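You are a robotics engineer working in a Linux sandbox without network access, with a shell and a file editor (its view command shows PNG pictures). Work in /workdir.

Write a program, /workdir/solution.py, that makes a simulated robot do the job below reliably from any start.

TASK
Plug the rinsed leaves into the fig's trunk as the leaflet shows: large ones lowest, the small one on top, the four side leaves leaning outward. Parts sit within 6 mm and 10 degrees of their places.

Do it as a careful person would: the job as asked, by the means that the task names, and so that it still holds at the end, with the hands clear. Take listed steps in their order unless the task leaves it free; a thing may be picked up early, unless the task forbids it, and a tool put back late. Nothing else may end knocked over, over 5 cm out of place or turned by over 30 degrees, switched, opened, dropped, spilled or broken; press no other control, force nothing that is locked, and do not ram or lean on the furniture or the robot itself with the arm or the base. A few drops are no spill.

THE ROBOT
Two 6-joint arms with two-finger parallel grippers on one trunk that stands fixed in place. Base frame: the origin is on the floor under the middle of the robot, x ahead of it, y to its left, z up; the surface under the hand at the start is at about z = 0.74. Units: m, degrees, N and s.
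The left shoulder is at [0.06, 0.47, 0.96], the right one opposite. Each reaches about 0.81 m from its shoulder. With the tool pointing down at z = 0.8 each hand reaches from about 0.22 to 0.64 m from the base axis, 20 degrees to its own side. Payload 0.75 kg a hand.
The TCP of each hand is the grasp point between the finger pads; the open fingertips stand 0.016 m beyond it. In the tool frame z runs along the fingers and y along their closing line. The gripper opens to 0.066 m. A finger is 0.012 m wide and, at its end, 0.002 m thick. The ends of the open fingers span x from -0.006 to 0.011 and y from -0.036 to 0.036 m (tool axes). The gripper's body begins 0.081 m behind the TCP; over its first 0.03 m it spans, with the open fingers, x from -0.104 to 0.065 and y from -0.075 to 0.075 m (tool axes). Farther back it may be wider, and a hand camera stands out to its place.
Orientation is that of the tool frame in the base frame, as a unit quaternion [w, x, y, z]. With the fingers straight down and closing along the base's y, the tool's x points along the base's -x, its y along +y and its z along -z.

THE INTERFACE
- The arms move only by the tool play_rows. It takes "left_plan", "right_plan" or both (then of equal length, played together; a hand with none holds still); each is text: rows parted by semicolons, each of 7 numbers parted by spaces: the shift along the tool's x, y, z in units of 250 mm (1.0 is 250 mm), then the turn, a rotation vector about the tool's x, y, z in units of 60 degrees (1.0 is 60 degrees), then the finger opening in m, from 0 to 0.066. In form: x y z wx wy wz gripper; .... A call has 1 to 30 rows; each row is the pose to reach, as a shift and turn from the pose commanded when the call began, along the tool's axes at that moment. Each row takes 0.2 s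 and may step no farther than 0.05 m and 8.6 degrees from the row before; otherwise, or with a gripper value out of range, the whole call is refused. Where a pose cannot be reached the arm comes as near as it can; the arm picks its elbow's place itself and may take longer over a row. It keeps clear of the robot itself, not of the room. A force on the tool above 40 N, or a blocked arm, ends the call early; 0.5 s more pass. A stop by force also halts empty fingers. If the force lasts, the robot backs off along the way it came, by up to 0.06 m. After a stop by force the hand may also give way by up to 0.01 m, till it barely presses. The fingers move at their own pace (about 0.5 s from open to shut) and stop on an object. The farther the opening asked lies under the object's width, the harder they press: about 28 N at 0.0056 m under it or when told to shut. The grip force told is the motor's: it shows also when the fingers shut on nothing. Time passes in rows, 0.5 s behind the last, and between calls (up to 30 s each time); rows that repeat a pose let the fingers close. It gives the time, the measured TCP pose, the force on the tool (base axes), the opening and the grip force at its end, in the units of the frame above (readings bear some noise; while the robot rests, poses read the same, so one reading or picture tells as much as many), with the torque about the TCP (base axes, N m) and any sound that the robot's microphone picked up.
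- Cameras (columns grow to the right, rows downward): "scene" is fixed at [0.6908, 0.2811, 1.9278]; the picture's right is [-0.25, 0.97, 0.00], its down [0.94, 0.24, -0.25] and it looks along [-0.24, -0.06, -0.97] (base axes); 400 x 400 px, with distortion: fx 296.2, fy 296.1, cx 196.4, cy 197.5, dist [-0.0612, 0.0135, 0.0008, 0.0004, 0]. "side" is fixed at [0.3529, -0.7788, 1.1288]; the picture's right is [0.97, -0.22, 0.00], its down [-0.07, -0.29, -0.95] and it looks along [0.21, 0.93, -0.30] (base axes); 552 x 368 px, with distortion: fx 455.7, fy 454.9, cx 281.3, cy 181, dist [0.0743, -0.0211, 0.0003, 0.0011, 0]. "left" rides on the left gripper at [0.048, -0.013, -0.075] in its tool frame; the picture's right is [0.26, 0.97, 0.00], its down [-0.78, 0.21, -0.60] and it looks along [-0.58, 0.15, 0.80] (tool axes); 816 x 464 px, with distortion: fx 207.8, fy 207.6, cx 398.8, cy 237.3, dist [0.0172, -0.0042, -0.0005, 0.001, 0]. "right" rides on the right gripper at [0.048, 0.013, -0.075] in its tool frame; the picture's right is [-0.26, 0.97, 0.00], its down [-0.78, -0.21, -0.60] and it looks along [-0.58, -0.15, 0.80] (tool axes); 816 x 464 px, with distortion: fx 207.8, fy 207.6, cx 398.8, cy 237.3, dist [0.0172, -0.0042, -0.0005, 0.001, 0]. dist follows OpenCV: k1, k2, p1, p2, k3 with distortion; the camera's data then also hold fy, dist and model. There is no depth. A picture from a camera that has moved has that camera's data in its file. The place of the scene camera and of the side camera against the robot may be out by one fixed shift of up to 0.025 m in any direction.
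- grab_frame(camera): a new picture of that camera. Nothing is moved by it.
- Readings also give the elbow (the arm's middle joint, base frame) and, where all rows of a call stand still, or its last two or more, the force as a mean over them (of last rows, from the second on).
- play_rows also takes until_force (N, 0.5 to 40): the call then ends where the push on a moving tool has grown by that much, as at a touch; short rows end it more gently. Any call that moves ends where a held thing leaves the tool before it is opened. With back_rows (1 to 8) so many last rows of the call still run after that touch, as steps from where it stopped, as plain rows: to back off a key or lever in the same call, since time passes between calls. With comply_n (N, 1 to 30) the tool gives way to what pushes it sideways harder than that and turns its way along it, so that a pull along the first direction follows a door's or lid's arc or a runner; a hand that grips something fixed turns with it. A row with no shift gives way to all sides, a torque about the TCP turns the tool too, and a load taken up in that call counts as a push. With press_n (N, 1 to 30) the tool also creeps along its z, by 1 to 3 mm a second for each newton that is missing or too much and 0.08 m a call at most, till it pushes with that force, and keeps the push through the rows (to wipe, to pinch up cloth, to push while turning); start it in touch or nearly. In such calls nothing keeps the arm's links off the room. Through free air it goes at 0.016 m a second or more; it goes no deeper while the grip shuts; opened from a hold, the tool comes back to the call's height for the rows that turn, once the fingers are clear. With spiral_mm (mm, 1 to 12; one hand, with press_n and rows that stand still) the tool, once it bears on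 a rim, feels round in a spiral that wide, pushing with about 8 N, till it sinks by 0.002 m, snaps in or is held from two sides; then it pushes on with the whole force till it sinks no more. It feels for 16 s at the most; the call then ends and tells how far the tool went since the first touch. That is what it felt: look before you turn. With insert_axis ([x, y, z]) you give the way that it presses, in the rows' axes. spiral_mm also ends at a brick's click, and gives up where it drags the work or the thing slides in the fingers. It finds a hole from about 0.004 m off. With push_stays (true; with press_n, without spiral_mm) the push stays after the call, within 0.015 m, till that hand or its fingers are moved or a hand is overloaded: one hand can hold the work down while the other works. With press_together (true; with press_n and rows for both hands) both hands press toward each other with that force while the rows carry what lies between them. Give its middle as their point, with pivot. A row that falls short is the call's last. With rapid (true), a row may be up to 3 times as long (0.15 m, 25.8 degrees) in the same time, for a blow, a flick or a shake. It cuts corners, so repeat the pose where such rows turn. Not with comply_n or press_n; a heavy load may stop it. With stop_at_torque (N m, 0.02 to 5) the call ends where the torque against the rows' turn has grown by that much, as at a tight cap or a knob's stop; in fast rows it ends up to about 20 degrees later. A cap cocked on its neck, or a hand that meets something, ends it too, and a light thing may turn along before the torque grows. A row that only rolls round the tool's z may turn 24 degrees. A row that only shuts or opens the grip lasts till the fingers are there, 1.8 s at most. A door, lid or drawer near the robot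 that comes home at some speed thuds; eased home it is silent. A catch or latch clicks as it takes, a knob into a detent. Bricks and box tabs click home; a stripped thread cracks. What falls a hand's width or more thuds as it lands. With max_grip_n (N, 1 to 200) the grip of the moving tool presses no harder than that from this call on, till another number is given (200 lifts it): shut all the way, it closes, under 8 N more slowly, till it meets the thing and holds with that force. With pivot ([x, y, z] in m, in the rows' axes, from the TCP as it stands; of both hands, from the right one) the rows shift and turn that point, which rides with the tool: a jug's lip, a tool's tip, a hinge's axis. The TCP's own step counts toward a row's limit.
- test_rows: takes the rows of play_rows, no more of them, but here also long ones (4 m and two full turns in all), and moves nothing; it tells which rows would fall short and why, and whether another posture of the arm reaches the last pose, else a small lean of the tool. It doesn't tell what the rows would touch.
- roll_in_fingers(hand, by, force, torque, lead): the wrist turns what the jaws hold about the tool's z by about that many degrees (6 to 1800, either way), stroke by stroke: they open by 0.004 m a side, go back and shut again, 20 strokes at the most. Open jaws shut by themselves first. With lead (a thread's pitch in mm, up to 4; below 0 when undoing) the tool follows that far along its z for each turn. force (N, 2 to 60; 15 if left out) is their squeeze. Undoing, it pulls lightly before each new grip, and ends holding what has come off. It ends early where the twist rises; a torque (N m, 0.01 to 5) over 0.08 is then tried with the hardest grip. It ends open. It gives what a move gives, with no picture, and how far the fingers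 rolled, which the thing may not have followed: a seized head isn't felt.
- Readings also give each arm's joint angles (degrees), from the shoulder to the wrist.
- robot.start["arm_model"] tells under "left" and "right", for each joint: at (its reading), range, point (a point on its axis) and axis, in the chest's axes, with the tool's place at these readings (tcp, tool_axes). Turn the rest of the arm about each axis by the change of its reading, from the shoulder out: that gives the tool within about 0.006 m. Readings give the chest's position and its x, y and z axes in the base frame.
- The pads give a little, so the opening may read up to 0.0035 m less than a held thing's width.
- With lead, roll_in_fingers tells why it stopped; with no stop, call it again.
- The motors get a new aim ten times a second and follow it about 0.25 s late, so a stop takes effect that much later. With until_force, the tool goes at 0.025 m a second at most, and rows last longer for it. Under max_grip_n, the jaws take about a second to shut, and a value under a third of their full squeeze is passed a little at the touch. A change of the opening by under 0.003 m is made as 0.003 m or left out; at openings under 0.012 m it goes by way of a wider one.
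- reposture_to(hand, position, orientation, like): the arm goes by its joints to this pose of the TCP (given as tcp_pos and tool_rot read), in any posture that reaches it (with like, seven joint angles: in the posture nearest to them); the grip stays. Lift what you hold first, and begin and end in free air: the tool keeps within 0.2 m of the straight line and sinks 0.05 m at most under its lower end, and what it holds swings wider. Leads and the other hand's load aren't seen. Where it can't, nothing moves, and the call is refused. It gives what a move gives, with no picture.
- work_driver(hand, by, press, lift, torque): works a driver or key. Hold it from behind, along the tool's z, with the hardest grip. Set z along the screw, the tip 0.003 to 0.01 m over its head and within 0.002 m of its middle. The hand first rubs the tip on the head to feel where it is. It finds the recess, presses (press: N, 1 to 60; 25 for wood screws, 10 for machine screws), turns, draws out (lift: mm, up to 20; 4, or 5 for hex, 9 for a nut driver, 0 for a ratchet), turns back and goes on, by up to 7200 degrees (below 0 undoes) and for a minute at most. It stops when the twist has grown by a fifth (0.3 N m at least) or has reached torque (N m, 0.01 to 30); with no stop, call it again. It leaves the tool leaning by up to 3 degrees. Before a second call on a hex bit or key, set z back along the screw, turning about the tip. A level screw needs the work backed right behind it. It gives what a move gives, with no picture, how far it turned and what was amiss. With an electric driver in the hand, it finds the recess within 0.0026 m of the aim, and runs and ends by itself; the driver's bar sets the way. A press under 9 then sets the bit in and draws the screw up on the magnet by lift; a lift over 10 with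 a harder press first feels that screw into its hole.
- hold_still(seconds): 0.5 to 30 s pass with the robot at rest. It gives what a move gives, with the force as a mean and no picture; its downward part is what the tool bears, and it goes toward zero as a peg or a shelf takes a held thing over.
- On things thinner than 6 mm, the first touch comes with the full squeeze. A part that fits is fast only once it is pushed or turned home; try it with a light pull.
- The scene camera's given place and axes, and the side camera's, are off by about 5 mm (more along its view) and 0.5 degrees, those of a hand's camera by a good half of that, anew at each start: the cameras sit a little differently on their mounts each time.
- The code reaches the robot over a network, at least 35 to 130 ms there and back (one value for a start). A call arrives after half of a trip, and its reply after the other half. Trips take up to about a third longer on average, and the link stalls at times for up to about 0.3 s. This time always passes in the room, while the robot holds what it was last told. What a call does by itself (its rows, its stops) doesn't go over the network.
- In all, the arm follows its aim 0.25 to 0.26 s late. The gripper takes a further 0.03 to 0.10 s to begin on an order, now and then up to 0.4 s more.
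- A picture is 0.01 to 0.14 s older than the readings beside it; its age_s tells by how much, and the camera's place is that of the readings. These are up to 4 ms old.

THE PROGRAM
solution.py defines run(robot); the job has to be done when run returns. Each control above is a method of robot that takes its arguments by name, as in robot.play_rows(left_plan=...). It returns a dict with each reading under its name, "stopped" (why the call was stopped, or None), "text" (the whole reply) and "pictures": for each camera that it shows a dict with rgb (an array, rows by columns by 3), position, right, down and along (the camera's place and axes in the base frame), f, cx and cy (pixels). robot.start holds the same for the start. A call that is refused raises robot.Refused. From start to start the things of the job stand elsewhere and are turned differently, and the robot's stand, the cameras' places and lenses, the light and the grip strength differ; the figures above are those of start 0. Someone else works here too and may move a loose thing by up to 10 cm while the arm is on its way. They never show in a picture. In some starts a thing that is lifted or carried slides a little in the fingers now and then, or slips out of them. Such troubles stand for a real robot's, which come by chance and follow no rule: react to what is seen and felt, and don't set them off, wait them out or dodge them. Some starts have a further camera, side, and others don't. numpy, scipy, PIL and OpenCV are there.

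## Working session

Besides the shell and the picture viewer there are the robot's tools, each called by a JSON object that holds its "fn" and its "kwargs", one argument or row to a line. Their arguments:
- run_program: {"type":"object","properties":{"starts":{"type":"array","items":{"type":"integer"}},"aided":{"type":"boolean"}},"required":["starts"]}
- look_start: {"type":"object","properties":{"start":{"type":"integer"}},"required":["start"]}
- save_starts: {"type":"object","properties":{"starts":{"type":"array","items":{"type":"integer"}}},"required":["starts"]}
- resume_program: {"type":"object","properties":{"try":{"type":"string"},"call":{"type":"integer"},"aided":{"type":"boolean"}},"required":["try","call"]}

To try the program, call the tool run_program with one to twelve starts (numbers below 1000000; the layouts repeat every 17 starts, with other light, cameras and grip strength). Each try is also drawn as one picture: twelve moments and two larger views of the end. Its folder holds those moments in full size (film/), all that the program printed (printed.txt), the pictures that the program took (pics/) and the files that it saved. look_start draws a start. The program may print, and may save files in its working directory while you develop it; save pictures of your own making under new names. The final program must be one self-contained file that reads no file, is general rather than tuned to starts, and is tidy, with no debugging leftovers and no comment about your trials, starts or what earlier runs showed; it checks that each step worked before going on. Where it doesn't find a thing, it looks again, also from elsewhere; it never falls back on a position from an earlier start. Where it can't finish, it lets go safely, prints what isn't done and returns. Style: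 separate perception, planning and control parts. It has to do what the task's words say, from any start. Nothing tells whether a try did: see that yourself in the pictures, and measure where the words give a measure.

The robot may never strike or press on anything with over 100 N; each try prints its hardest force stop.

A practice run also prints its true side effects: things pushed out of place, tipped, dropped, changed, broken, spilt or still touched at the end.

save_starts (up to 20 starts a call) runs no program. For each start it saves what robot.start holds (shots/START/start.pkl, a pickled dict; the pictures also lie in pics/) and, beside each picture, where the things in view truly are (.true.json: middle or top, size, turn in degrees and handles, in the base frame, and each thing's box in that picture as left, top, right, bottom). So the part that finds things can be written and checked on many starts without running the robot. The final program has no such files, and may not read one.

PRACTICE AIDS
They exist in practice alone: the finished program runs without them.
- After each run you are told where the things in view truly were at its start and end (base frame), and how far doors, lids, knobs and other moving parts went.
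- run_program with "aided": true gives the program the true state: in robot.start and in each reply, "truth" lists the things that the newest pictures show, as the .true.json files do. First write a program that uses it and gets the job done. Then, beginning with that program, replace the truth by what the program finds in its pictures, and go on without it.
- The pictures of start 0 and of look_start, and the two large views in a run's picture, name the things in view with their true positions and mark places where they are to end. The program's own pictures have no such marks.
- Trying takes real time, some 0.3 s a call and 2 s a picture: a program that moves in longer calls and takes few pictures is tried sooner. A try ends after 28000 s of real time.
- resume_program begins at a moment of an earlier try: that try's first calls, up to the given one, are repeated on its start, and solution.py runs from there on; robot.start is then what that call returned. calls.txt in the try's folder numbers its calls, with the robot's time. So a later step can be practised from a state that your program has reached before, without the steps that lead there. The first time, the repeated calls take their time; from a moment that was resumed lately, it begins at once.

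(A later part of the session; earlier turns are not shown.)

```bash
cd /workdir && cat dev/tail.py && cat tmp/t9.py && cat build.sh && ls runs | tail -8 && sed -n 1,200p src/a_geom.py
```

```text
# ---- development logging
import pickle,time,traceback,re
np.set_printoptions(precision=2,suppress=True,linewidth=220)
U6=np.repeat([1e3,1/DEG],3); LOG=[]; MOVES=[]; ST={'n':0,'calls':0,'t':0}
class Spy:
    def __init__(s,r): s.r=r; s.start=r.start; s.Refused=r.Refused
    def __getattr__(s,k):
        def f(**a):
            rep=getattr(s.r,k)(**a); ST['calls']+=1; ST['t']=rep.get('t',ST['t']); ST['rep']=rep
            if rep.get('stopped') or 'short' in rep['text']: print('   !!',ST['calls'],rep['stopped'],'|',re.sub(r'\w+_(tool_rot|ft_torque|elbow|grip_force): .*','',rep['text']).replace('\n',' ')[:900])
            return rep
        return f
def _wrap(cls,name,pre=None,post=None):
    f=getattr(cls,name)
    def g(s,*a,**k):
        c=pre(s,*a,**k) if pre else None; r=f(s,*a,**k)
        if post: post(s,c,r,*a,**k)
        return r
    setattr(cls,name,g)
def _pic(s,c,r,name):
    if name in HANDS:
        cam=inv(s.arms[name].chain.tool(s.arms[name].q))@r.pose; dd=step_of(inv(ST.setdefault('m'+name,cam))@cam)*U6
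        pass
    ST['n']+=1; d=dict(ST['rep']['pictures'][name]); d['rgb']=cv2.imencode('.png',d['rgb'])[1]
    LOG.append(dict(n=ST['n'],name=name,pic=d,truth=ST['rep'].get('truth'),call=ST['calls'],q={h:a.q for h,a in s.arms.items()},fits=[],state=_state(s.world)))
def _state(W): return dict(P=W.covariance.copy(),lost=[b.name for b in W.lost],b=[(b.parent.name if b.parent else None,b.local.copy(),getattr(b,'errors',None),getattr(b,'readings',None),getattr(b,'hand',None)) for b in W.bodies],open={h:a.opening for h,a in ST['W'].arms.items()})
_wrap(Worker,'picture',post=_pic)
def _ref(s,c,r,T,cov,st): ST['ref']=ST.get('ref',[])+[(s.count,r[2],r[0],float(r[0]@np.linalg.solve(cov,r[0])),s.project(T@nudge(r[0]))[0],np.sqrt(np.diag(r[1])))]
_wrap(Outline,'refine',post=_ref)
def _fit(s,c,r,name,pic,b,least=.4,afar=False):
    fs=ST.get('ref'); f=fs and fs[0]; w=False
    for g,lead in zip((fs or [])[1:],[x[2] for x in s.doubts(b,afar)]):
        if g[1]>max(f[1]+lead,.6): f=g; w=True
    e=LOG[-1]; e['fits'].append((b.name,r,f,inv(s.cameras[name].pose)@b.pose)); e['after']=_state(s)
    print('   #%d %s sees %s: %s'%(ST['n'],name[0],b.name[:11],r)+(' n%d s%.2f%s m%.0f %s'%(f[0],f[1],' WIDE(%.2f)'%fs[0][1] if w else '',f[3],np.round(f[2]*U6,1)) if f else ''))
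_wrap(World,'fit',pre=lambda *a,**k:ST.pop('ref',None),post=_fit)
def _nm(x): return x.name if isinstance(x,Body) else x if isinstance(x,str) else ''
for _n in 'set_up survey carry_pot push_pot draw hand_over line_up enter push_home release inspect search find_fallen shove lay_down check_hold take let_go travel view rest withdraw plant recover pick_up put_pot_back leave'.split():
    if hasattr(Worker,_n): _wrap(Worker,_n,pre=lambda s,*a,_n=_n,**k:print('%s[c%d t%.0f r%.0f cpu%.0f] %s %s'%(' ' if _n in('take','check_hold','let_go','travel','rest','view','withdraw') else '',ST['calls'],ST['t'],time.time()-ST['t0'],time.process_time(),_n,' '.join(filter(None,map(_nm,a)))),flush=True))
def _fol(s,c,r,path,*a,**k): MOVES.append((s.name,c,path,s.q,s.aim,k.get('free',a[2] if len(a)>2 else True)))
_wrap(Arm,'follow',pre=lambda s,*a,**k:s.q,post=_fol)
def _err(s,T): return np.round(np.r_[(s.hand.pose[:3,3]-T[:3,3])*1e3,gap(s.hand.pose,T)[1]/DEG],1)
_wrap(Arm,'glide',post=lambda s,c,r,T,*a,**k:print('    glide',s.name[0],_err(s,T),'F',np.round(ST['rep'][s.name+'_ft_force'])))
_wrap(Arm,'settle',pre=lambda s,T,*a,**k:(ST['calls'],_err(s,T)),post=lambda s,c,r,T,*a,**k:ST['calls']>c[0] and print('    settle',c[1],'x%d'%(ST['calls']-c[0]),_err(s,T)))
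_wrap(Arm,'skim',pre=lambda s,T:ST.__setitem__('sk',(s.hand.pose[2,3],[])),post=lambda s,c,r,T:print('    skim',np.round(ST.pop('sk')[1]).astype(int).T.tolist(),_err(s,T)))
_wrap(Arm,'play',post=lambda s,c,r,*a,**k:'sk' in ST and ST['sk'][1].append(((s.hand.pose[2,3]-ST['sk'][0])*1e3,(s.chain.tool(s.aim-s.sag(s.q))[2,3]-s.chain.tool(s.q)[2,3])*1e3)))
_wrap(Arm,'grip',post=lambda s,c,r,o:print('    grip',s.name[0],o,'->',s.opening))
def _watch(s,c,r,names,*bs,**k):
    W=s.world
    for b in bs:
        if b in W.leaves:
            if W.pot in bs:
                seat=min(SEATS[b.size],key=lambda T:gap(W.pot.pose@T,b.pose)[1]); print('    in seat',np.round(step_of(inv(W.pot.pose@seat)@b.pose)*U6,1),'tip',np.round(apply(inv(W.pot.pose@seat)@b.pose,-UP*PEG)*1e3,1),'pot tilt %.1f'%(np.arccos(min(1,W.pot.pose[2,2]))/DEG))
            elif b.parent in W.hands.values():
                G=inv(b.local); print('    held az %.0f pitch %.0f roll %.0f pad'%(bearing(G[:3,2])/DEG,-np.arcsin(G[2,2])/DEG,np.arcsin(G[2,1])/DEG),np.round(apply(G,PAD)*1e3,1))
_wrap(Worker,'watch',post=_watch)
def _tip(s,leaf,seat,cameras): print('    TIP',np.round(apply(inv(s.world.pot.pose@seat)@leaf.pose,-UP*PEG)*1e3,1))
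_wrap(Worker,'release',pre=_tip)
def _restore(w,path,n):
    e=[e for e in pickle.load(open(path,'rb'))['log'] if e['n']==n][0]; S=e['after']; W=w.world; by={b.name:b for b in W.bodies}
    W.covariance=S['P']; W.lost={by[k] for k in S['lost']}
    for b,(p,l,er,rd,h) in zip(W.bodies,S['b']):
        b.parent,b.local=by.get(p),l
        if er is not None: b.errors,b.readings=er,rd
        if h: b.hand=h
    for a in w.arms.values(): a.read(w.robot.start)
import builtins
_OUT=open('trace.txt','w'); _SUM=[]
def print(*a,**k):
    t=' '.join(map(str,a)); _OUT.write(t+'\n'); _OUT.flush()
    if not t.startswith((' ','[')): builtins.print(('#%d '%ST['n'])+t[:600])
def run(robot):
    ST['t0']=time.time(); w=ST['W']=Worker(Spy(robot))
    try: (globals().get('trial') or Worker.work)(w); w.leave()
    except Trouble as e: print('TROUBLE',e,[f.name for f in traceback.extract_tb(e.__traceback__) if f.name!='g'])
    except Exception: traceback.print_exc(file=__import__('sys').stdout)
    print('undone',[l.name for l in w.undone()],'back',w.pot_is_back(),np.round(np.array(astray(w.world.pot.pose,w.world.home()))/[MM,DEG]),'END calls',ST['calls'],'pics',ST['n'],'t',ST['t'],'real',round(time.time()-ST['t0']),'cpu',round(time.process_time()))
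    pickle.dump(dict(log=LOG,moves=MOVES),open('log.pkl','wb'))
import re,glob,numpy as np
rows=[]
for d in sorted(glob.glob('/workdir/runs/03[4589]_start*')+glob.glob('/workdir/runs/04[0-9]_start*')):
    tr=open(d+'/trace.txt').read()
    for k,m in enumerate(re.finditer(r'skim (\[\[.*?\]\]) (\[.*?\])',tr)):
        f=re.search(r'#(\d+) (\w) sees pot: (\w+) n\d+ s([\d.]+).*?\[(.*?)\]',tr[m.end():]); st=np.array(f[5].split(),float)
        planted=tr[:m.start()].count('release')
        rows.append((np.hypot(*st[:2]) if f[3]=='True' else 99,d[-12:],planted,f[2],m[1],st))
print(len(rows),np.percentile([r[0] for r in rows],[50,75,90,95]).round(1))
for r in sorted(rows,key=lambda r:-r[0])[:22]: print('%.0f'%r[0],*r[1:5],r[5][[0,1,5]])
H=np.array([eval(r[4]) for r in rows]); first=np.array([r[2]==0 for r in rows])
for sel in (first,~first): print(sel.sum(),'\n',np.percentile(H[sel],[10,50,90],axis=0).round().astype(int).transpose(1,0,2))
#!/bin/bash
cd /workdir; if [ "$1" = final ]; then cat src/*.py > solution.py; else cat src/*.py dev/tail.py "$@" > solution.py; fi; python3 -m py_compile solution.py
046_start167
046_start168
046_start169
046_start170
046_start171
046_start172
046_start173
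046_start174
"""Plugs five artificial leaves into the sockets of a potted fig trunk.

The cameras track models of the pot, the drying blocks, the leaves and the fingers. If need be, the pot is
carried by its top socket to where the arms reach all its sockets. Each leaf, the large ones first, is drawn
out of its block, re-gripped with the help of the other hand where the plant leaves no room for the first
grip, and plugged in. A leaf that falls is sought and picked up again. At the end the pot is put back.
"""
import collections
import contextlib
import dataclasses
import functools
import itertools

import cv2
import numpy as np
from scipy.spatial import ConvexHull, KDTree
from scipy.spatial.transform import Rotation

MM = 1e-3
DEG = np.pi / 180
AHEAD, LEFT, UP = np.eye(3)
TABLE = 0.74
PLATE = 0.19, 0.85  # how far ahead or how high the hands have to be to keep off the plate under the robot
MAST, COLUMN = 0.075, 0.1  # how far a hand keeps from the robot's upright axis, and from that under its shoulder
HANDS = ("left", "right")
RANDOM = np.random.default_rng(0)


class Trouble(Exception):
    """A step did not work out; the message tells what was seen or felt."""


# ==================================================================== geometry

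def unit(v):
    v = np.asarray(v, float)
    return v / np.maximum(np.linalg.norm(v, axis=-1, keepdims=True), 1e-12)


def length(v):
    return np.linalg.norm(v, axis=-1)


def wrap(angle):
    return (angle + np.pi) % (2 * np.pi) - np.pi


def rot(vector):
    return cv2.Rodrigues(np.asarray(vector, float))[0]


def pose(position=(0, 0, 0), matrix=np.eye(3)):
    """A rigid transform as a 4 x 4 matrix."""
    T = np.eye(4)
    T[:3, :3], T[:3, 3] = matrix, position
    return T


def upright(position, yaw):
    return pose(position, rot(UP * yaw))


def inv(T):
    return pose(-T[:3, :3].T @ T[:3, 3], T[:3, :3].T)


def apply(T, points):
    return np.asarray(points) @ T[:3, :3].T + T[:3, 3]


def nudge(step):
    """The transform of a step of six numbers: a shift and a rotation vector."""
    return pose(step[:3], rot(step[3:]))


def step_of(T):
    return np.r_[T[:3, 3], Rotation.from_matrix(T[:3, :3]).as_rotvec()]


def gap(A, B):
    """The distance and the angle between two poses."""
    cosine = (np.sum(A[:3, :3] * B[:3, :3]) - 1) / 2
    return length(A[:3, 3] - B[:3, 3]), np.arccos(np.clip(cosine, -1, 1))


def between(A, B, share):
    return A @ nudge(step_of(inv(A) @ B) * share)


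def adjoint(T):
    """Maps a small step in the frame T to the same step in the outer frame."""
    R = T[:3, :3]
    return np.block([[R, np.cross(T[:3, 3], R.T).T], [np.zeros((3, 3)), R]])


def heading(T):
    return np.arctan2(T[1, 0], T[0, 0])


def bearing(v):
    return np.arctan2(v[1], v[0])


def pointing(azimuth, pitch, roll=0.0):
    """The axes of a tool that points along the azimuth, pitched down; unrolled, its camera hangs below."""
    return rot(UP * azimuth) @ rot(LEFT * (np.pi / 2 + pitch)) @ rot(UP * roll)


def corners(centre, half):
    return np.array(list(itertools.product((-1, 1), repeat=3))) * half + centre


def ring(radius, height, count=16, centre=(0, 0)):
    a = np.arange(count) * 2 * np.pi / count
    return np.c_[centre[0] + radius * np.cos(a), centre[1] + radius * np.sin(a), np.full(count, height)]


class Chain:
    """The kinematics of one arm: waist, shoulder, elbow, forearm roll, wrist bend, wrist roll."""

    UPPER, FOREARM, HAND = np.array([0.0596, 0, 0.3]), 0.3, 0.1997
    LOW = np.array([-100, -60, 2, -175, -105, -175]) * DEG
    HIGH = np.array([100, 70, 165, 175, 0, 175]) * DEG

    def __init__(self, name):
        self.sign = -1 if name == "left" else 1
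        self.shoulder = np.array([0.06, -0.47 * self.sign, 0.96])

    def links(self, q):
        """The tool's pose, with the direction of each joint's axis and a point on it."""
        waist = rot(UP * self.sign * q[0])
        elbow = self.shoulder + waist @ rot(LEFT * q[1]) @ self.UPPER
        fore = waist @ rot(LEFT * (q[1] + q[2] - np.pi / 2)) @ rot(AHEAD * self.sign * q[3])
        wrist = elbow + fore[:, 0] * self.FOREARM
        hand = fore @ rot(LEFT * q[4]) @ rot(AHEAD * self.sign * q[5])
        axes = [UP * self.sign, waist[:, 1], waist[:, 1], fore[:, 0] * self.sign, fore[:, 1], hand[:, 0] * self.sign]
        points = [self.shoulder, self.shoulder, elbow, wrist, wrist, wrist]
        return pose(wrist + hand[:, 0] * self.HAND, hand[:, ::-1] * [-1, 1, 1]), np.array(axes), np.array(points)

    def tool(self, q):
        return self.links(q)[0]

    def jacobian(self, q):
        """The step of the tool, in its own axes, for a turn of each joint."""
        T, axes, points = self.links(q)
        return np.vstack([(np.cross(axes, T[:3, 3] - points) @ T[:3, :3]).T, (axes @ T[:3, :3]).T])

    def joints(self, T):
        """The posture, wrist bent back, that puts the tool at T; None if it is too far away."""
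        wrist = T[:3, 3] - T[:3, 2] * self.HAND - self.shoulder
        upper, kink = length(self.UPPER), np.arctan2(self.UPPER[0], self.UPPER[2])
        cosine = (wrist @ wrist - upper ** 2 - self.FOREARM ** 2) / (2 * upper * self.FOREARM)
        if abs(cosine) >= 1:
            return None
        bend = np.arccos(cosine)
        lift = np.arctan2(np.hypot(*wrist[:2]), wrist[2]) - np.arctan2(self.FOREARM * np.sin(bend),
                                                                      upper + self.FOREARM * cosine)
        fore = rot(UP * bearing(wrist)) @ rot(LEFT * (lift + bend - np.pi / 2))
        M = fore.T @ (T[:3, 2::-1] * [1, 1, -1])
        return np.array([self.sign * bearing(wrist), lift - kink, bend + kink,
                         self.sign * np.arctan2(-M[1, 0], M[2, 0]), -np.arccos(np.clip(M[0, 0], -1, 1)),
                         self.sign * np.arctan2(-M[0, 1], -M[0, 2])])

    def leeway(self, q):
        """How far a posture stays from the joints' stops, a stretched elbow and a straight wrist."""
        if q is None:
            return -np.pi
        return min(np.min(q - self.LOW), np.min(self.HIGH - q), -q[4] - 12 * DEG, (q[2] - 27 * DEG) / 2)
```

```bash
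cd /workdir && cat src/e_plan.py
```

```text
# ==================================================================== planning

NARROW, AJAR, WIDE = 16 * MM, 26 * MM, 58 * MM  # openings of the fingers


def other_hand(name):
    return HANDS[1 - HANDS.index(name)]


def grip(azimuth, pitch, height, roll=0):
    """The tool's pose in the frame of a leaf that it holds at this height; in degrees and millimetres."""
    axes = pointing(azimuth * DEG, pitch * DEG, roll * DEG)
    return pose(UP * height * MM - axes @ PAD, axes)


def backed(T, way):
    return T @ pose(-UP * way)


def raised(T, way):
    return pose(UP * way) @ T


def blade_of(size):
    cloud = leaf_shape(size).cloud
    return cloud[cloud[:, 2] > STEM + 2 * MM]


DRAWING_GRIPS = [(1 - abs(azimuth) / 300 - abs(pitch - 25) / 100, grip(azimuth, pitch, 14.5))
                 for azimuth in range(-60, 61, 10) for pitch in (20, 25, 32, 40)]
PEG_GRIPS = [[grip(azimuth, -90, height) for azimuth in range(0, 360, 90)] for height in (-12, -15.5)]  # deep, shallow
PLUGGING_GRIPS = [grip(azimuth, pitch, height) for azimuth in np.arange(90, 271, 7.5)
                  for pitch, height in ((0, 15), (8, 14), (16, 14), (45, 19))]
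PICKING_GRIPS = {"stem": [grip(azimuth, pitch, 15, roll) for azimuth in range(0, 360, 15)
                          for pitch in (-15, 0, 20, 40, 55) for roll in (0, 180)],
                 "peg": [grip(azimuth, pitch, -11, roll) for azimuth in range(0, 360, 90)
                         for pitch in (-90, -65, -40, -15, 0, 20) for roll in (0, 180)]}
LOW_POT_GRIPS = [grip(azimuth, -12, 161) for azimuth in (0, 180)]  # these pass under a medium leaf
POT_GRIPS = [grip(azimuth, pitch, 167) for pitch in (30, 20, 40, 10, 55) for azimuth in range(0, 360, 90)]
POT_PUSHES = [backed(pose([-38 * MM, 0, height * MM], pointing(0, pitch * DEG, roll * DEG)), 16 * MM)
              for height in (32, 42) for pitch, roll in ((25, 0), (30, 0), (36, 0), (44, 0), (45, 180), (55, 180))]
STANDOFF = 70 * MM


@functools.cache
def surroundings(size):
    """The points of the plant around a socket, in the frame of its seat; the leaves that are in may droop and sway."""
    seat, clouds = SEATS[size][0], [pot_shape().cloud]
    for earlier in ("large",) if size == "large" else ("large", "medium"):
        clouds += [apply(T @ nudge(spread(0, sway)), leaf_shape(earlier).cloud) for T in SEATS[earlier] if T is not seat
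                   for sway in (0, [0, 4, 2], [0, 4, -2])]
    return apply(inv(seat), np.vstack(clouds))


def finger_room(size, G):
    """The room that a grip leaves the hand as it brings a leaf over its socket, lets go of it and draws back."""
    going = [inv(backed(G, way * MM)) for way in (0, 10, 25)]
    coming = [inv(backed(raised(G, PEG + rise * MM), way * MM)) for way, rise in ((0, -6), (0, 8), (25, 12), (60, 14))]
    shape = hand_shape(NARROW)
    return min(*(shape.distance(apply(T, surroundings(size))) for T in going + coming),
               *(shape.distance(apply(T, blade_of(size))) + 1.5 * MM for T in going))


@functools.cache
def plugging_grips(size):
    """The grips that suit a socket of this size, each with its merit."""
    rooms = np.array([finger_room(size, G) for G in PLUGGING_GRIPS])
    return [(merit, G) for merit, G in zip(rooms / rooms.max(), PLUGGING_GRIPS) if merit > 0.55]


class Room:
    """The free space for one arm, with what it holds, among all else that is known."""

    LEVERS = np.array([0.8, 0.8, 0.6, 0.3, 0.35, 0.17])  # about how far the hand or its load swings per radian

    def __init__(self, world, name, opening=None, without=(), extra=()):
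        self.hand, other = world.hands[name], world.hands[other_hand(name)]
        self.chain, self.limit = self.hand.parent.chain, world.limit
        loads = [leaf for leaf in world.riders(self.hand) if leaf not in without]
        self.shapes = [self.hand.shape if opening is None else hand_shape(opening)]
        self.shapes += [leaf.shape.moved(leaf.local) for leaf in loads]
        self.hull = np.vstack([shape.cloud[ConvexHull(shape.cloud).vertices] for shape in self.shapes])
        clouds = [apply(body.pose, body.shape.cloud) for body in world.things([self.hand, *loads, *without])]
        if other not in without:
            clouds += [corners(point, 25 * MM) for point in np.linspace(*other.links(other.parent.readings)[1:], 8)]
        self.cloud = np.vstack([np.zeros((1, 3)), *clouds, *extra])

    def clearance(self, q):
        """The least distance from the hand, its load and the forearm to anything else."""
        T, elbow, wrist = self.hand.links(q)
        x, y, z = (hull := apply(T, self.hull)).T
        plate = np.maximum(x - PLATE[0], z - PLATE[1]).min()
        mast = min(np.hypot(x, y).min(), length(wrist[:2]) - 35 * MM) - MAST
        column = length(np.maximum(hull - self.chain.shoulder, [-np.inf, -np.inf, 0])).min() - COLUMN
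        cloud, offsets, forearm = apply(inv(T), self.cloud), self.cloud[::3] - elbow, wrist - elbow
        beside = offsets - np.clip(offsets @ forearm / (forearm @ forearm), 0, 1)[:, None] * forearm
        return min(z.min() - TABLE, self.limit - x.max(), plate, mast, column, length(beside).min() - 35 * MM,
                   *(shape.distance(cloud) for shape in self.shapes))

    def least(self, poses):
        return min(-1 if q is None else self.clearance(q) for q in map(self.hand.joints, poses))

    def route(self, start, goal):
        """Postures that lead from start to goal by straight moves of the joints, with room to spare; or None."""
        return next(filter(None, (self.search(start, goal, margin * MM) for margin in (22, 16, 11))), None)

    def search(self, start, goal, margin):
        """Grows a tree of moves from either end till they meet; near an end with less room, that much will do."""
        ends = [(q, self.clearance(q)) for q in (start, goal)]

        def way(a, b):
            return np.abs(a - b) @ self.LEVERS

        def free_share(a, b):
            done = share = 0
            while share < 1:
                q = a + (b - a) * share
                spare = self.clearance(q) - min(margin, *(room - 3 * MM + 0.04 * way(q, end) for end, room in ends))
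                if spare < 0:
                    return done
                done, share = share, share + (spare + 0.55 * margin) / max(way(a, b), MM)
            return 1

        def grow(tree, via):
            for path in sorted(tree, key=lambda path: 0.1 * len(path) + way(path[-1], via))[:2]:
                if (share := free_share(path[-1], via)) == 1:
                    tree.append(path + [via])
                    return tree[-1]
                if share * way(path[-1], via) > 50 * MM:
                    tree.append(path + [path[-1] + 0.7 * share * (via - path[-1])])
            return None

        def creep(tree):
            path = tree[RANDOM.integers(len(tree))]
            via = self.hand.joints(self.hand.links(path[-1])[0] @ nudge(RANDOM.normal(size=6) * spread(40, 12)))
            if self.chain.leeway(via) > 0 and self.clearance(via) > 15 * MM and free_share(path[-1], via) == 1:
                tree.append(path + [via])

        def shortened(path):
            far = next((k for k in range(len(path) - 1, 1, -1) if free_share(path[0], path[k]) == 1), 1)
            return [path[far]] + (shortened(path[far:]) if far < len(path) - 1 else [])

        if free_share(start, goal) == 1:
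            return [goal]
        trees = [[start]], [[goal]]
        for width in np.linspace(8, 50, 400) * DEG:
            for tree in trees if width > 12 * DEG else ():
                creep(tree)
            near = start + (goal - start) * np.clip(RANDOM.uniform(-0.3, 1.3), 0, 1)
            via = near + width * (RANDOM.normal(size=6) * [0.6, 0.5, 0.5, 1, 1, 1] + [-0.2, -0.7, 0, 0, 0, 0])
            if self.chain.leeway(via) > 0 and self.clearance(via) > 22 * MM:
                out, back = (grow(tree, via) for tree in trees)
                if out and back:
                    return shortened(out + back[-2::-1])
        return None


def best_of(options, rough, fine, most=40):
    """The option with the highest fine merit, and that merit; the cheap rough merit must be an upper bound of it."""
    best = -np.inf, None
    for bound, option in sorted(((rough(option), option) for option in options), key=lambda pair: -pair[0])[:most]:
        if bound <= max(best[0], 0):
            break
        best = max(best, (min(bound, fine(option)), option), key=lambda pair: pair[0])
    return best


def effort(world, name, T):
    """How far the joints of an arm are from the pose T; about 1 for a very long way."""
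    hand = world.hands[name]
    q = hand.joints(T)
    return 1 if q is None else np.abs(q - hand.parent.readings) @ Room.LEVERS / 3


def rest_pose(name):
    side = 1 if name == "left" else -1
    return pose([0.27, 0.22 * side, 1.08], pointing(-90 * DEG * side, 10 * DEG))


def plugging_poses(T):
    """The hand's poses from afar, over the socket, and with the leaf seated."""
    return [backed(raised(T, PEG + 14 * MM), STANDOFF), raised(T, PEG + 5 * MM), T]


def plan_plugging(world, leaf, seats, pot, grips=None, away=None):
    """The merit of the best way to plug a leaf in, with its seat and grip; it ignores collisions if away is None."""
    hand = world.hands[leaf.hand]
    options = [(merit, seat, G) for seat in seats for merit, G in grips or plugging_grips(leaf.size)]
    if away is None:
        return max((min(merit, hand.ease([pot @ seat @ G])) for merit, seat, G in options), default=-1), None
    room = Room(world, leaf.hand, NARROW, [world.pot, *world.hands.values(), *world.riders(world.pot), leaf, *away])
    return best_of(options, lambda o: min(o[0], hand.ease(plugging_poses(pot @ o[1] @ o[2]))),
                   lambda o: room.least(plugging_poses(pot @ o[1] @ o[2])) / (15 * MM))


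def grip_merit(world, leaf, seat):
    """How well the grip that a hand has on a leaf serves for plugging it into this seat."""
    G = inv(leaf.local)
    return plan_plugging(world, leaf, [seat], world.pot.pose, [(finger_room(leaf.size, G) / (6 * MM), G)], [])[0]


def free_seats(world, size):
    return [seat for seat in SEATS[size] if all(gap(seat, leaf.local)[0] > 15 * MM for leaf in world.riders(world.pot))]


def plan_seats(world, leaves, pot, thorough=True):
    """Shares the free seats out among leaves of one size. Returns the least merit and a seat for each leaf."""
    seats = free_seats(world, leaves[0].size)
    gone = world.leaves[:world.leaves.index(leaves[0])]
    merits = [[plan_plugging(world, leaf, [seat], pot, away=gone + leaves[:k] if thorough else None)[0]
               for seat in seats] for k, leaf in enumerate(leaves)]
    merit, order = max((min(row[k] for row, k in zip(merits, order)), order)
                       for order in itertools.permutations(range(len(seats)), len(leaves)))
    return merit, [seats[k] for k in order]


def workability(world, leaves, pot, thorough=True):
    """The least merit of plugging these leaves in, with the pot at this pose."""
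    groups = itertools.groupby(leaves, lambda leaf: leaf.size)
    return min((plan_seats(world, list(group), pot, thorough)[0] for _, group in groups), default=1)


def pot_way_is_free(world, start, goal):
    others = [body for body in world.things([world.pot, *world.hands.values()]) if world.pot not in body.lineage()]
    cloud = np.vstack([apply(body.pose, body.shape.cloud[::4]) for body in others])[:, :2]
    gaps = [length(cloud - point).min() - POT_RADIUS for point in np.linspace(start[:2, 3], goal[:2, 3], 8)]
    return min(gaps) > min(15 * MM, gaps[0] - MM) and gaps[-1] > 15 * MM


def astray(T, home):
    """How far a thing stands from its home, and by how much it is turned."""
    return length((T - home)[:2, 3]), abs(wrap(heading(T) - heading(home)))


def pot_holds(world):
    """The ways in which a free hand can take the pot by its top socket: a merit, the hand's name and the grip."""
    pot, hands, holds = world.pot, world.hands, []
    crown = apply(pot.pose, pot.shape.cloud[pot.shape.cloud[:, 2] < 150 * MM])
    for name in (name for name in HANDS if not world.riders(hands[name])):
        room = Room(world, name, AJAR, [pot, *hands.values()], [crown])
        for G in POT_GRIPS + LOW_POT_GRIPS:
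            poses = [backed(pot.pose @ G, way) for way in (STANDOFF, 30 * MM, 0)]
            if (ease := hands[name].ease(poses)) > 0 and (spare := room.least(poses)) > 2.5 * MM:
                holds.append((min(ease, 0.5 + spare / (20 * MM)), name, G))
    return holds


def plan_carrying(world, holds, goal):
    """The best of the holds for carrying the pot to the goal, with its merit."""
    pot, hands = world.pot, world.hands
    rooms = {name: Room(world, name, AJAR, [pot, *hands.values(), *world.riders(pot)]) for name in HANDS}

    def poses(G):
        way = [raised(between(pot.pose, goal, share) @ G, 25 * MM) for share in np.linspace(0, 1, 5)]
        return [pot.pose @ G, *way, goal @ G, backed(goal @ G, STANDOFF)]

    return best_of(holds, lambda o: min(o[0], hands[o[1]].ease(poses(o[2]))),
                   lambda o: rooms[o[1]].least(poses(o[2])) / (10 * MM))


def has_way_back(world, T):
    """Whether the pot is hardly turned at this pose, or a hand can still take it there once all leaves are in."""
    rooms = [Room(world, name, AJAR, [world.pot, *world.leaves, *world.hands.values()]) for name in HANDS]
    ways = [[T @ G, backed(T @ G, STANDOFF)] for G in LOW_POT_GRIPS]
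    held = (room.hand.ease(way) > 0.3 and room.least(way) > 25 * MM for room in rooms for way in ways)
    return astray(T, world.home())[1] < 14 * DEG or any(held)


def plan_workplace(world, leaves, holds):
    """A pose to carry the pot to, near its home, at which the arms reach the sockets of these leaves."""
    def rough(T):
        distance, turn = astray(T, home)
        reach = max((world.hands[name].ease([T @ G]) for _, name, G in holds), default=0)
        cost = (distance + 0.12 * turn) * (1 if leaves else 8)
        return np.exp(-cost) * min(reach, workability(world, leaves, T, False), 0.9 if leaves else 0.5)

    def fine(T):
        drawings = [plan_drawing(world, leaf, T)[0] for leaf in leaves[:2] if leaf.parent in world.blocks]
        back = 1 if not leaves or has_way_back(world, T) else 0.52
        return min(workability(world, leaves, T), plan_carrying(world, holds, T)[0], back, *drawings)

    home, offsets = world.home(), RANDOM.uniform([-0.2, -0.13, -70 * DEG], [0, 0.15, 70 * DEG], (700, 3))
    offsets *= 1 if leaves else np.linspace(0, 0.8, len(offsets))[:, None]
    places = [upright(home[:3, 3] + [x, y, 0], heading(home) + turn) for x, y, turn in offsets]
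    return best_of([T for T in places if pot_way_is_free(world, world.pot.pose, T)], rough, fine)


def plan_push(world):
    """A hand, its pose against the pot's wall, and a way to push that brings the pot nearer to its home; or None."""
    pot, hands, home = world.pot, world.hands, world.home()
    rooms = {name: Room(world, name, WIDE, [pot, *hands.values()]) for name in HANDS}
    ahead = {name: Room(world, name, WIDE, [pot, *hands.values(), *world.riders(pot)]) for name in HANDS}

    def poses(T, way):
        return [backed(T, STANDOFF), T, pose(way / 2) @ T, pose(way) @ T, backed(pose(way) @ T, STANDOFF)]

    def left(way):
        return max(astray(pose(way) @ pot.pose, home)[0], 20 * MM) / astray(pot.pose, home)[0]

    def spare(name, T, way):
        return min(rooms[name].least(poses(T, way)[:2]), ahead[name].least(poses(T, way)))

    ways = [rot(UP * turn) @ (home - pot.pose)[:3, 3] * [1, 1, 0] * np.cos(turn) * share
            for turn in np.arange(-45, 46, 15) * DEG for share in (0.9, 0.7, 0.5)]
    ways = [way for way in ways if length(way) > 15 * MM and pot_way_is_free(world, pot.pose, pose(way) @ pot.pose)]
    options = [(name, upright(pot.pose[:3, 3], bearing(way)) @ G, way)
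               for way in ways for name in HANDS for G in POT_PUSHES]
    merit, option = best_of(options, lambda o: (1 - left(o[2])) * min(2 * hands[o[0]].ease(poses(*o[1:])), 1),
                            lambda o: spare(*o) / (12 * MM), 300)
    return option if merit > 0.2 else None


def plan_drawing(world, leaf, pot, seats=()):
    """The grip to take a leaf that stands in a hole; best one that also serves for plugging it into a seat."""
    hand, T = world.hands[leaf.hand], leaf.pose
    wanted = [(1.5 + merit, G) for merit, G in plugging_grips(leaf.size)
              if plan_plugging(world, leaf, seats, pot, [(merit, G)])[0] > 0.7]
    room = Room(world, leaf.hand, NARROW, [leaf, world.pot, *world.hands.values()],
                [apply(T, blade_of(leaf.size)), apply(pot, world.pot.shape.cloud)])

    def spare(G):
        return room.least([backed(T @ G, way) for way in (0, 30 * MM, STANDOFF)])

    return best_of(wanted + DRAWING_GRIPS,
                   lambda o: o[0] * hand.ease([T @ o[1], backed(T @ o[1], STANDOFF), raised(T @ o[1], 40 * MM)]),
                   lambda o: o[0] * min(spare(o[1]) / (4 * MM), 1))


def plan_picking(world, leaf):
    """A hand and its grip to pick a leaf up, and the hand that can then get at the stem to plug it in."""
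    T, hands, blade = leaf.pose, world.hands, apply(leaf.pose, blade_of(leaf.size))
    rooms = {name: Room(world, name, NARROW + 4 * MM, [leaf, *hands.values()], [blade]) for name in HANDS}
    options = [(merit * RANDOM.uniform(0.8, 1), name, backed(G, way), name if part == "stem" else other_hand(name))
               for name in HANDS for part, grips in PICKING_GRIPS.items() for G in grips
               for merit, way in ((1, 0), (0.6, 3 * MM))]

    def poses(G):
        return [backed(T @ G, STANDOFF), backed(T @ G, 30 * MM), T @ G, raised(T @ G, 50 * MM)]

    def liking(option):
        merit, _, G, plugger = option
        return merit * (1 - 0.5 * abs((T @ G)[2, 1])) * (1 if plugger == leaf.hand else 0.3)

    return best_of(options, lambda o: liking(o) * hands[o[1]].ease(poses(o[2])),
                   lambda o: liking(o) * rooms[o[1]].least(poses(o[2])[:3]) / (6 * MM), len(options))


def plan_shoving(world, leaf):
    """A hand, its pose with the fingertips beside a fallen leaf, and the way that shoves it to a freer place."""
    hands = world.hands
    beside = {name: Room(world, name, NARROW, hands.values()) for name in HANDS}
    ahead = {name: Room(world, name, NARROW, [leaf, *hands.values()]) for name in HANDS}
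    around, cloud = KDTree(ahead["left"].cloud), apply(leaf.pose, leaf.shape.cloud[::4])

    def freedom(shift):
        x = cloud[:, 0] + shift[0]
        return min(around.query(cloud + shift)[0].min(), x.min() - PLATE[0], world.limit - 0.13 - x.max(), 0.1) / 0.1

    def poses(T, way):
        return [pose(way * share + UP * STANDOFF * height) @ T
                for share, height in ((0, 1), (0, 0.6), (0, 0.3), (0, 0), (0.5, 0), (1, 0), (1, 0.3), (1, 0.6), (1, 1))]

    options, present = [], freedom(0 * UP)
    for x, y, _ in apply(leaf.pose, midrib_of(leaf.size, RANDOM.uniform(0, 0.9, 1000))[0] * MM):
        toward, far = rot(UP * RANDOM.uniform(-np.pi, np.pi)) @ AHEAD, RANDOM.uniform(30, 90) * MM
        if freedom(toward * far / 2) > present - 0.05:
            merit = 0.3 + freedom(toward * far) - present
            for azimuth, pitch, roll, run_up in RANDOM.uniform([-180, 40, -180, 30], [180, 90, 180, 70], (3, 4)):
                axes = pointing(azimuth * DEG, pitch * DEG, roll * DEG)
                T = pose([x, y, TABLE + 10 * MM] - toward * run_up * MM - axes @ FINGERTIP, axes)
                options += [(merit, name, T, toward * (far + (run_up - 20) * MM)) for name in HANDS]
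    return best_of(options, lambda o: o[0] * min(2 * hands[o[1]].ease(poses(*o[2:])), 1),
                   lambda o: beside[o[1]].least([o[2]]) > 3 * MM and ahead[o[1]].least(poses(*o[2:])) / (4 * MM), 2000)


def plan_laying(world, leaf):
    """A pose of the hand in which its leaf lies on a free part of the table, or hangs as low over it as can be."""
    name = world.holder(leaf)
    room = Room(world, name)
    options = [pose(RANDOM.uniform([0.3, -0.3, TABLE + 4 * MM], [0.45, 0.3, TABLE + 40 * MM])) @ T @ inv(leaf.local)
               for T in lying_poses(leaf.size, 1500)]
    return best_of(options,
                   lambda T: room.hand.ease([T, raised(T, STANDOFF)]) * (1 + 10 * (TABLE - (T @ leaf.local)[2, 3])),
                   lambda T: room.least([T, raised(T, STANDOFF)]) / (3 * MM), 500)


def sharing(leaf, grips):
    """Those of the grips that leave room for the hand that holds the leaf."""
    holder, taker = hand_shape(NARROW), hand_shape(NARROW + 4 * MM)
    return [G for G in grips if all(holder.distance(apply(leaf.local @ backed(G, way), taker.cloud)) > 2 * MM
                                    for way in (0, 30 * MM))]


def plan_meeting(world, leaf, giver, grips):
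    """A pose of a leaf, over free table, at which the other hand can take it; with the best of its grips."""
    taker, held = other_hand(giver), inv(leaf.local)
    rooms = [Room(world, giver, without=[world.hands[taker]]), Room(world, taker, AJAR, [leaf, world.hands[giver]])]

    def poses(option):
        T, G = option
        return [[T @ held, backed(T @ held, STANDOFF)], [T @ G, backed(T @ G, STANDOFF)]]

    def rough(option):
        mine, yours = poses(option)
        if (ease := world.hands[giver].ease(mine)) < 0.5 or (ease := min(ease, world.hands[taker].ease(yours))) < 0.5:
            return 0
        x, _, z = apply(option[0], leaf.shape.cloud.mean(0))
        risk = z - 0.9 + 3 * max(0.32 - x, 0)
        return ease - risk - 0.5 * (effort(world, giver, mine[0]) + effort(world, taker, yours[0]))

    places = RANDOM.uniform([0.27, -0.08, 0.9], [0.36, 0.08, 1.1], (4000, 3))
    turns = Rotation.random(len(places), RANDOM).as_matrix()
    options = [(pose(p, R), G) for p, R, G in zip(places, turns, itertools.cycle(grips))]
    return best_of(options, rough, lambda o: min(room.least(p) for room, p in zip(rooms, poses(o))) / (35 * MM), 150)


def plan_view(world, name, points, nearest, pitches=(10, 70), across=np.zeros(3)):
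    """A pose of the hand from which its camera sees these points, if wanted across another line of sight."""
    hand, camera, centre = world.hands[name], world.cameras[name], points.mean(0)
    room = Room(world, name, WIDE)
    screens, fingers = world.scenery(np.eye(4), world.things([hand])), hand_shape(WIDE).moved(inv(camera.local))
    options = []
    for azimuth, pitch, roll, far in RANDOM.uniform([-180, pitches[0], -100, 0], [180, pitches[1], 100, 1], (1200, 4)):
        axes = pointing(azimuth * DEG, pitch * DEG, roll * DEG)
        sight = axes @ unit([-0.2, 0, 1])
        merit = 1 - 0.2 * far - 0.7 * abs(sight @ across)
        options.append((merit, pose(centre - sight * (nearest + 0.07 * far) - axes @ camera.local[:3, 3], axes)))

    def fine(option):
        if room.least([option[1]]) < 23 * MM:
            return 0
        eye, seen = apply(option[1], camera.local[:3, 3]), apply(inv(option[1] @ camera.local), points)
        shown = np.isinf(fingers.hits(np.zeros(3), seen).min(1)) & (np.abs(seen[:, 1]) < seen[:, 2])
        return option[0] * np.mean(shown & (screens.hits(eye, points).min(1) > length(points - eye) - 10 * MM))

    merit, option = best_of(options, lambda o: o[0] * hand.ease([o[1]]) - 0.3 * effort(world, name, o[1]), fine, 150)
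    return option[1] if merit > 0 else None
```

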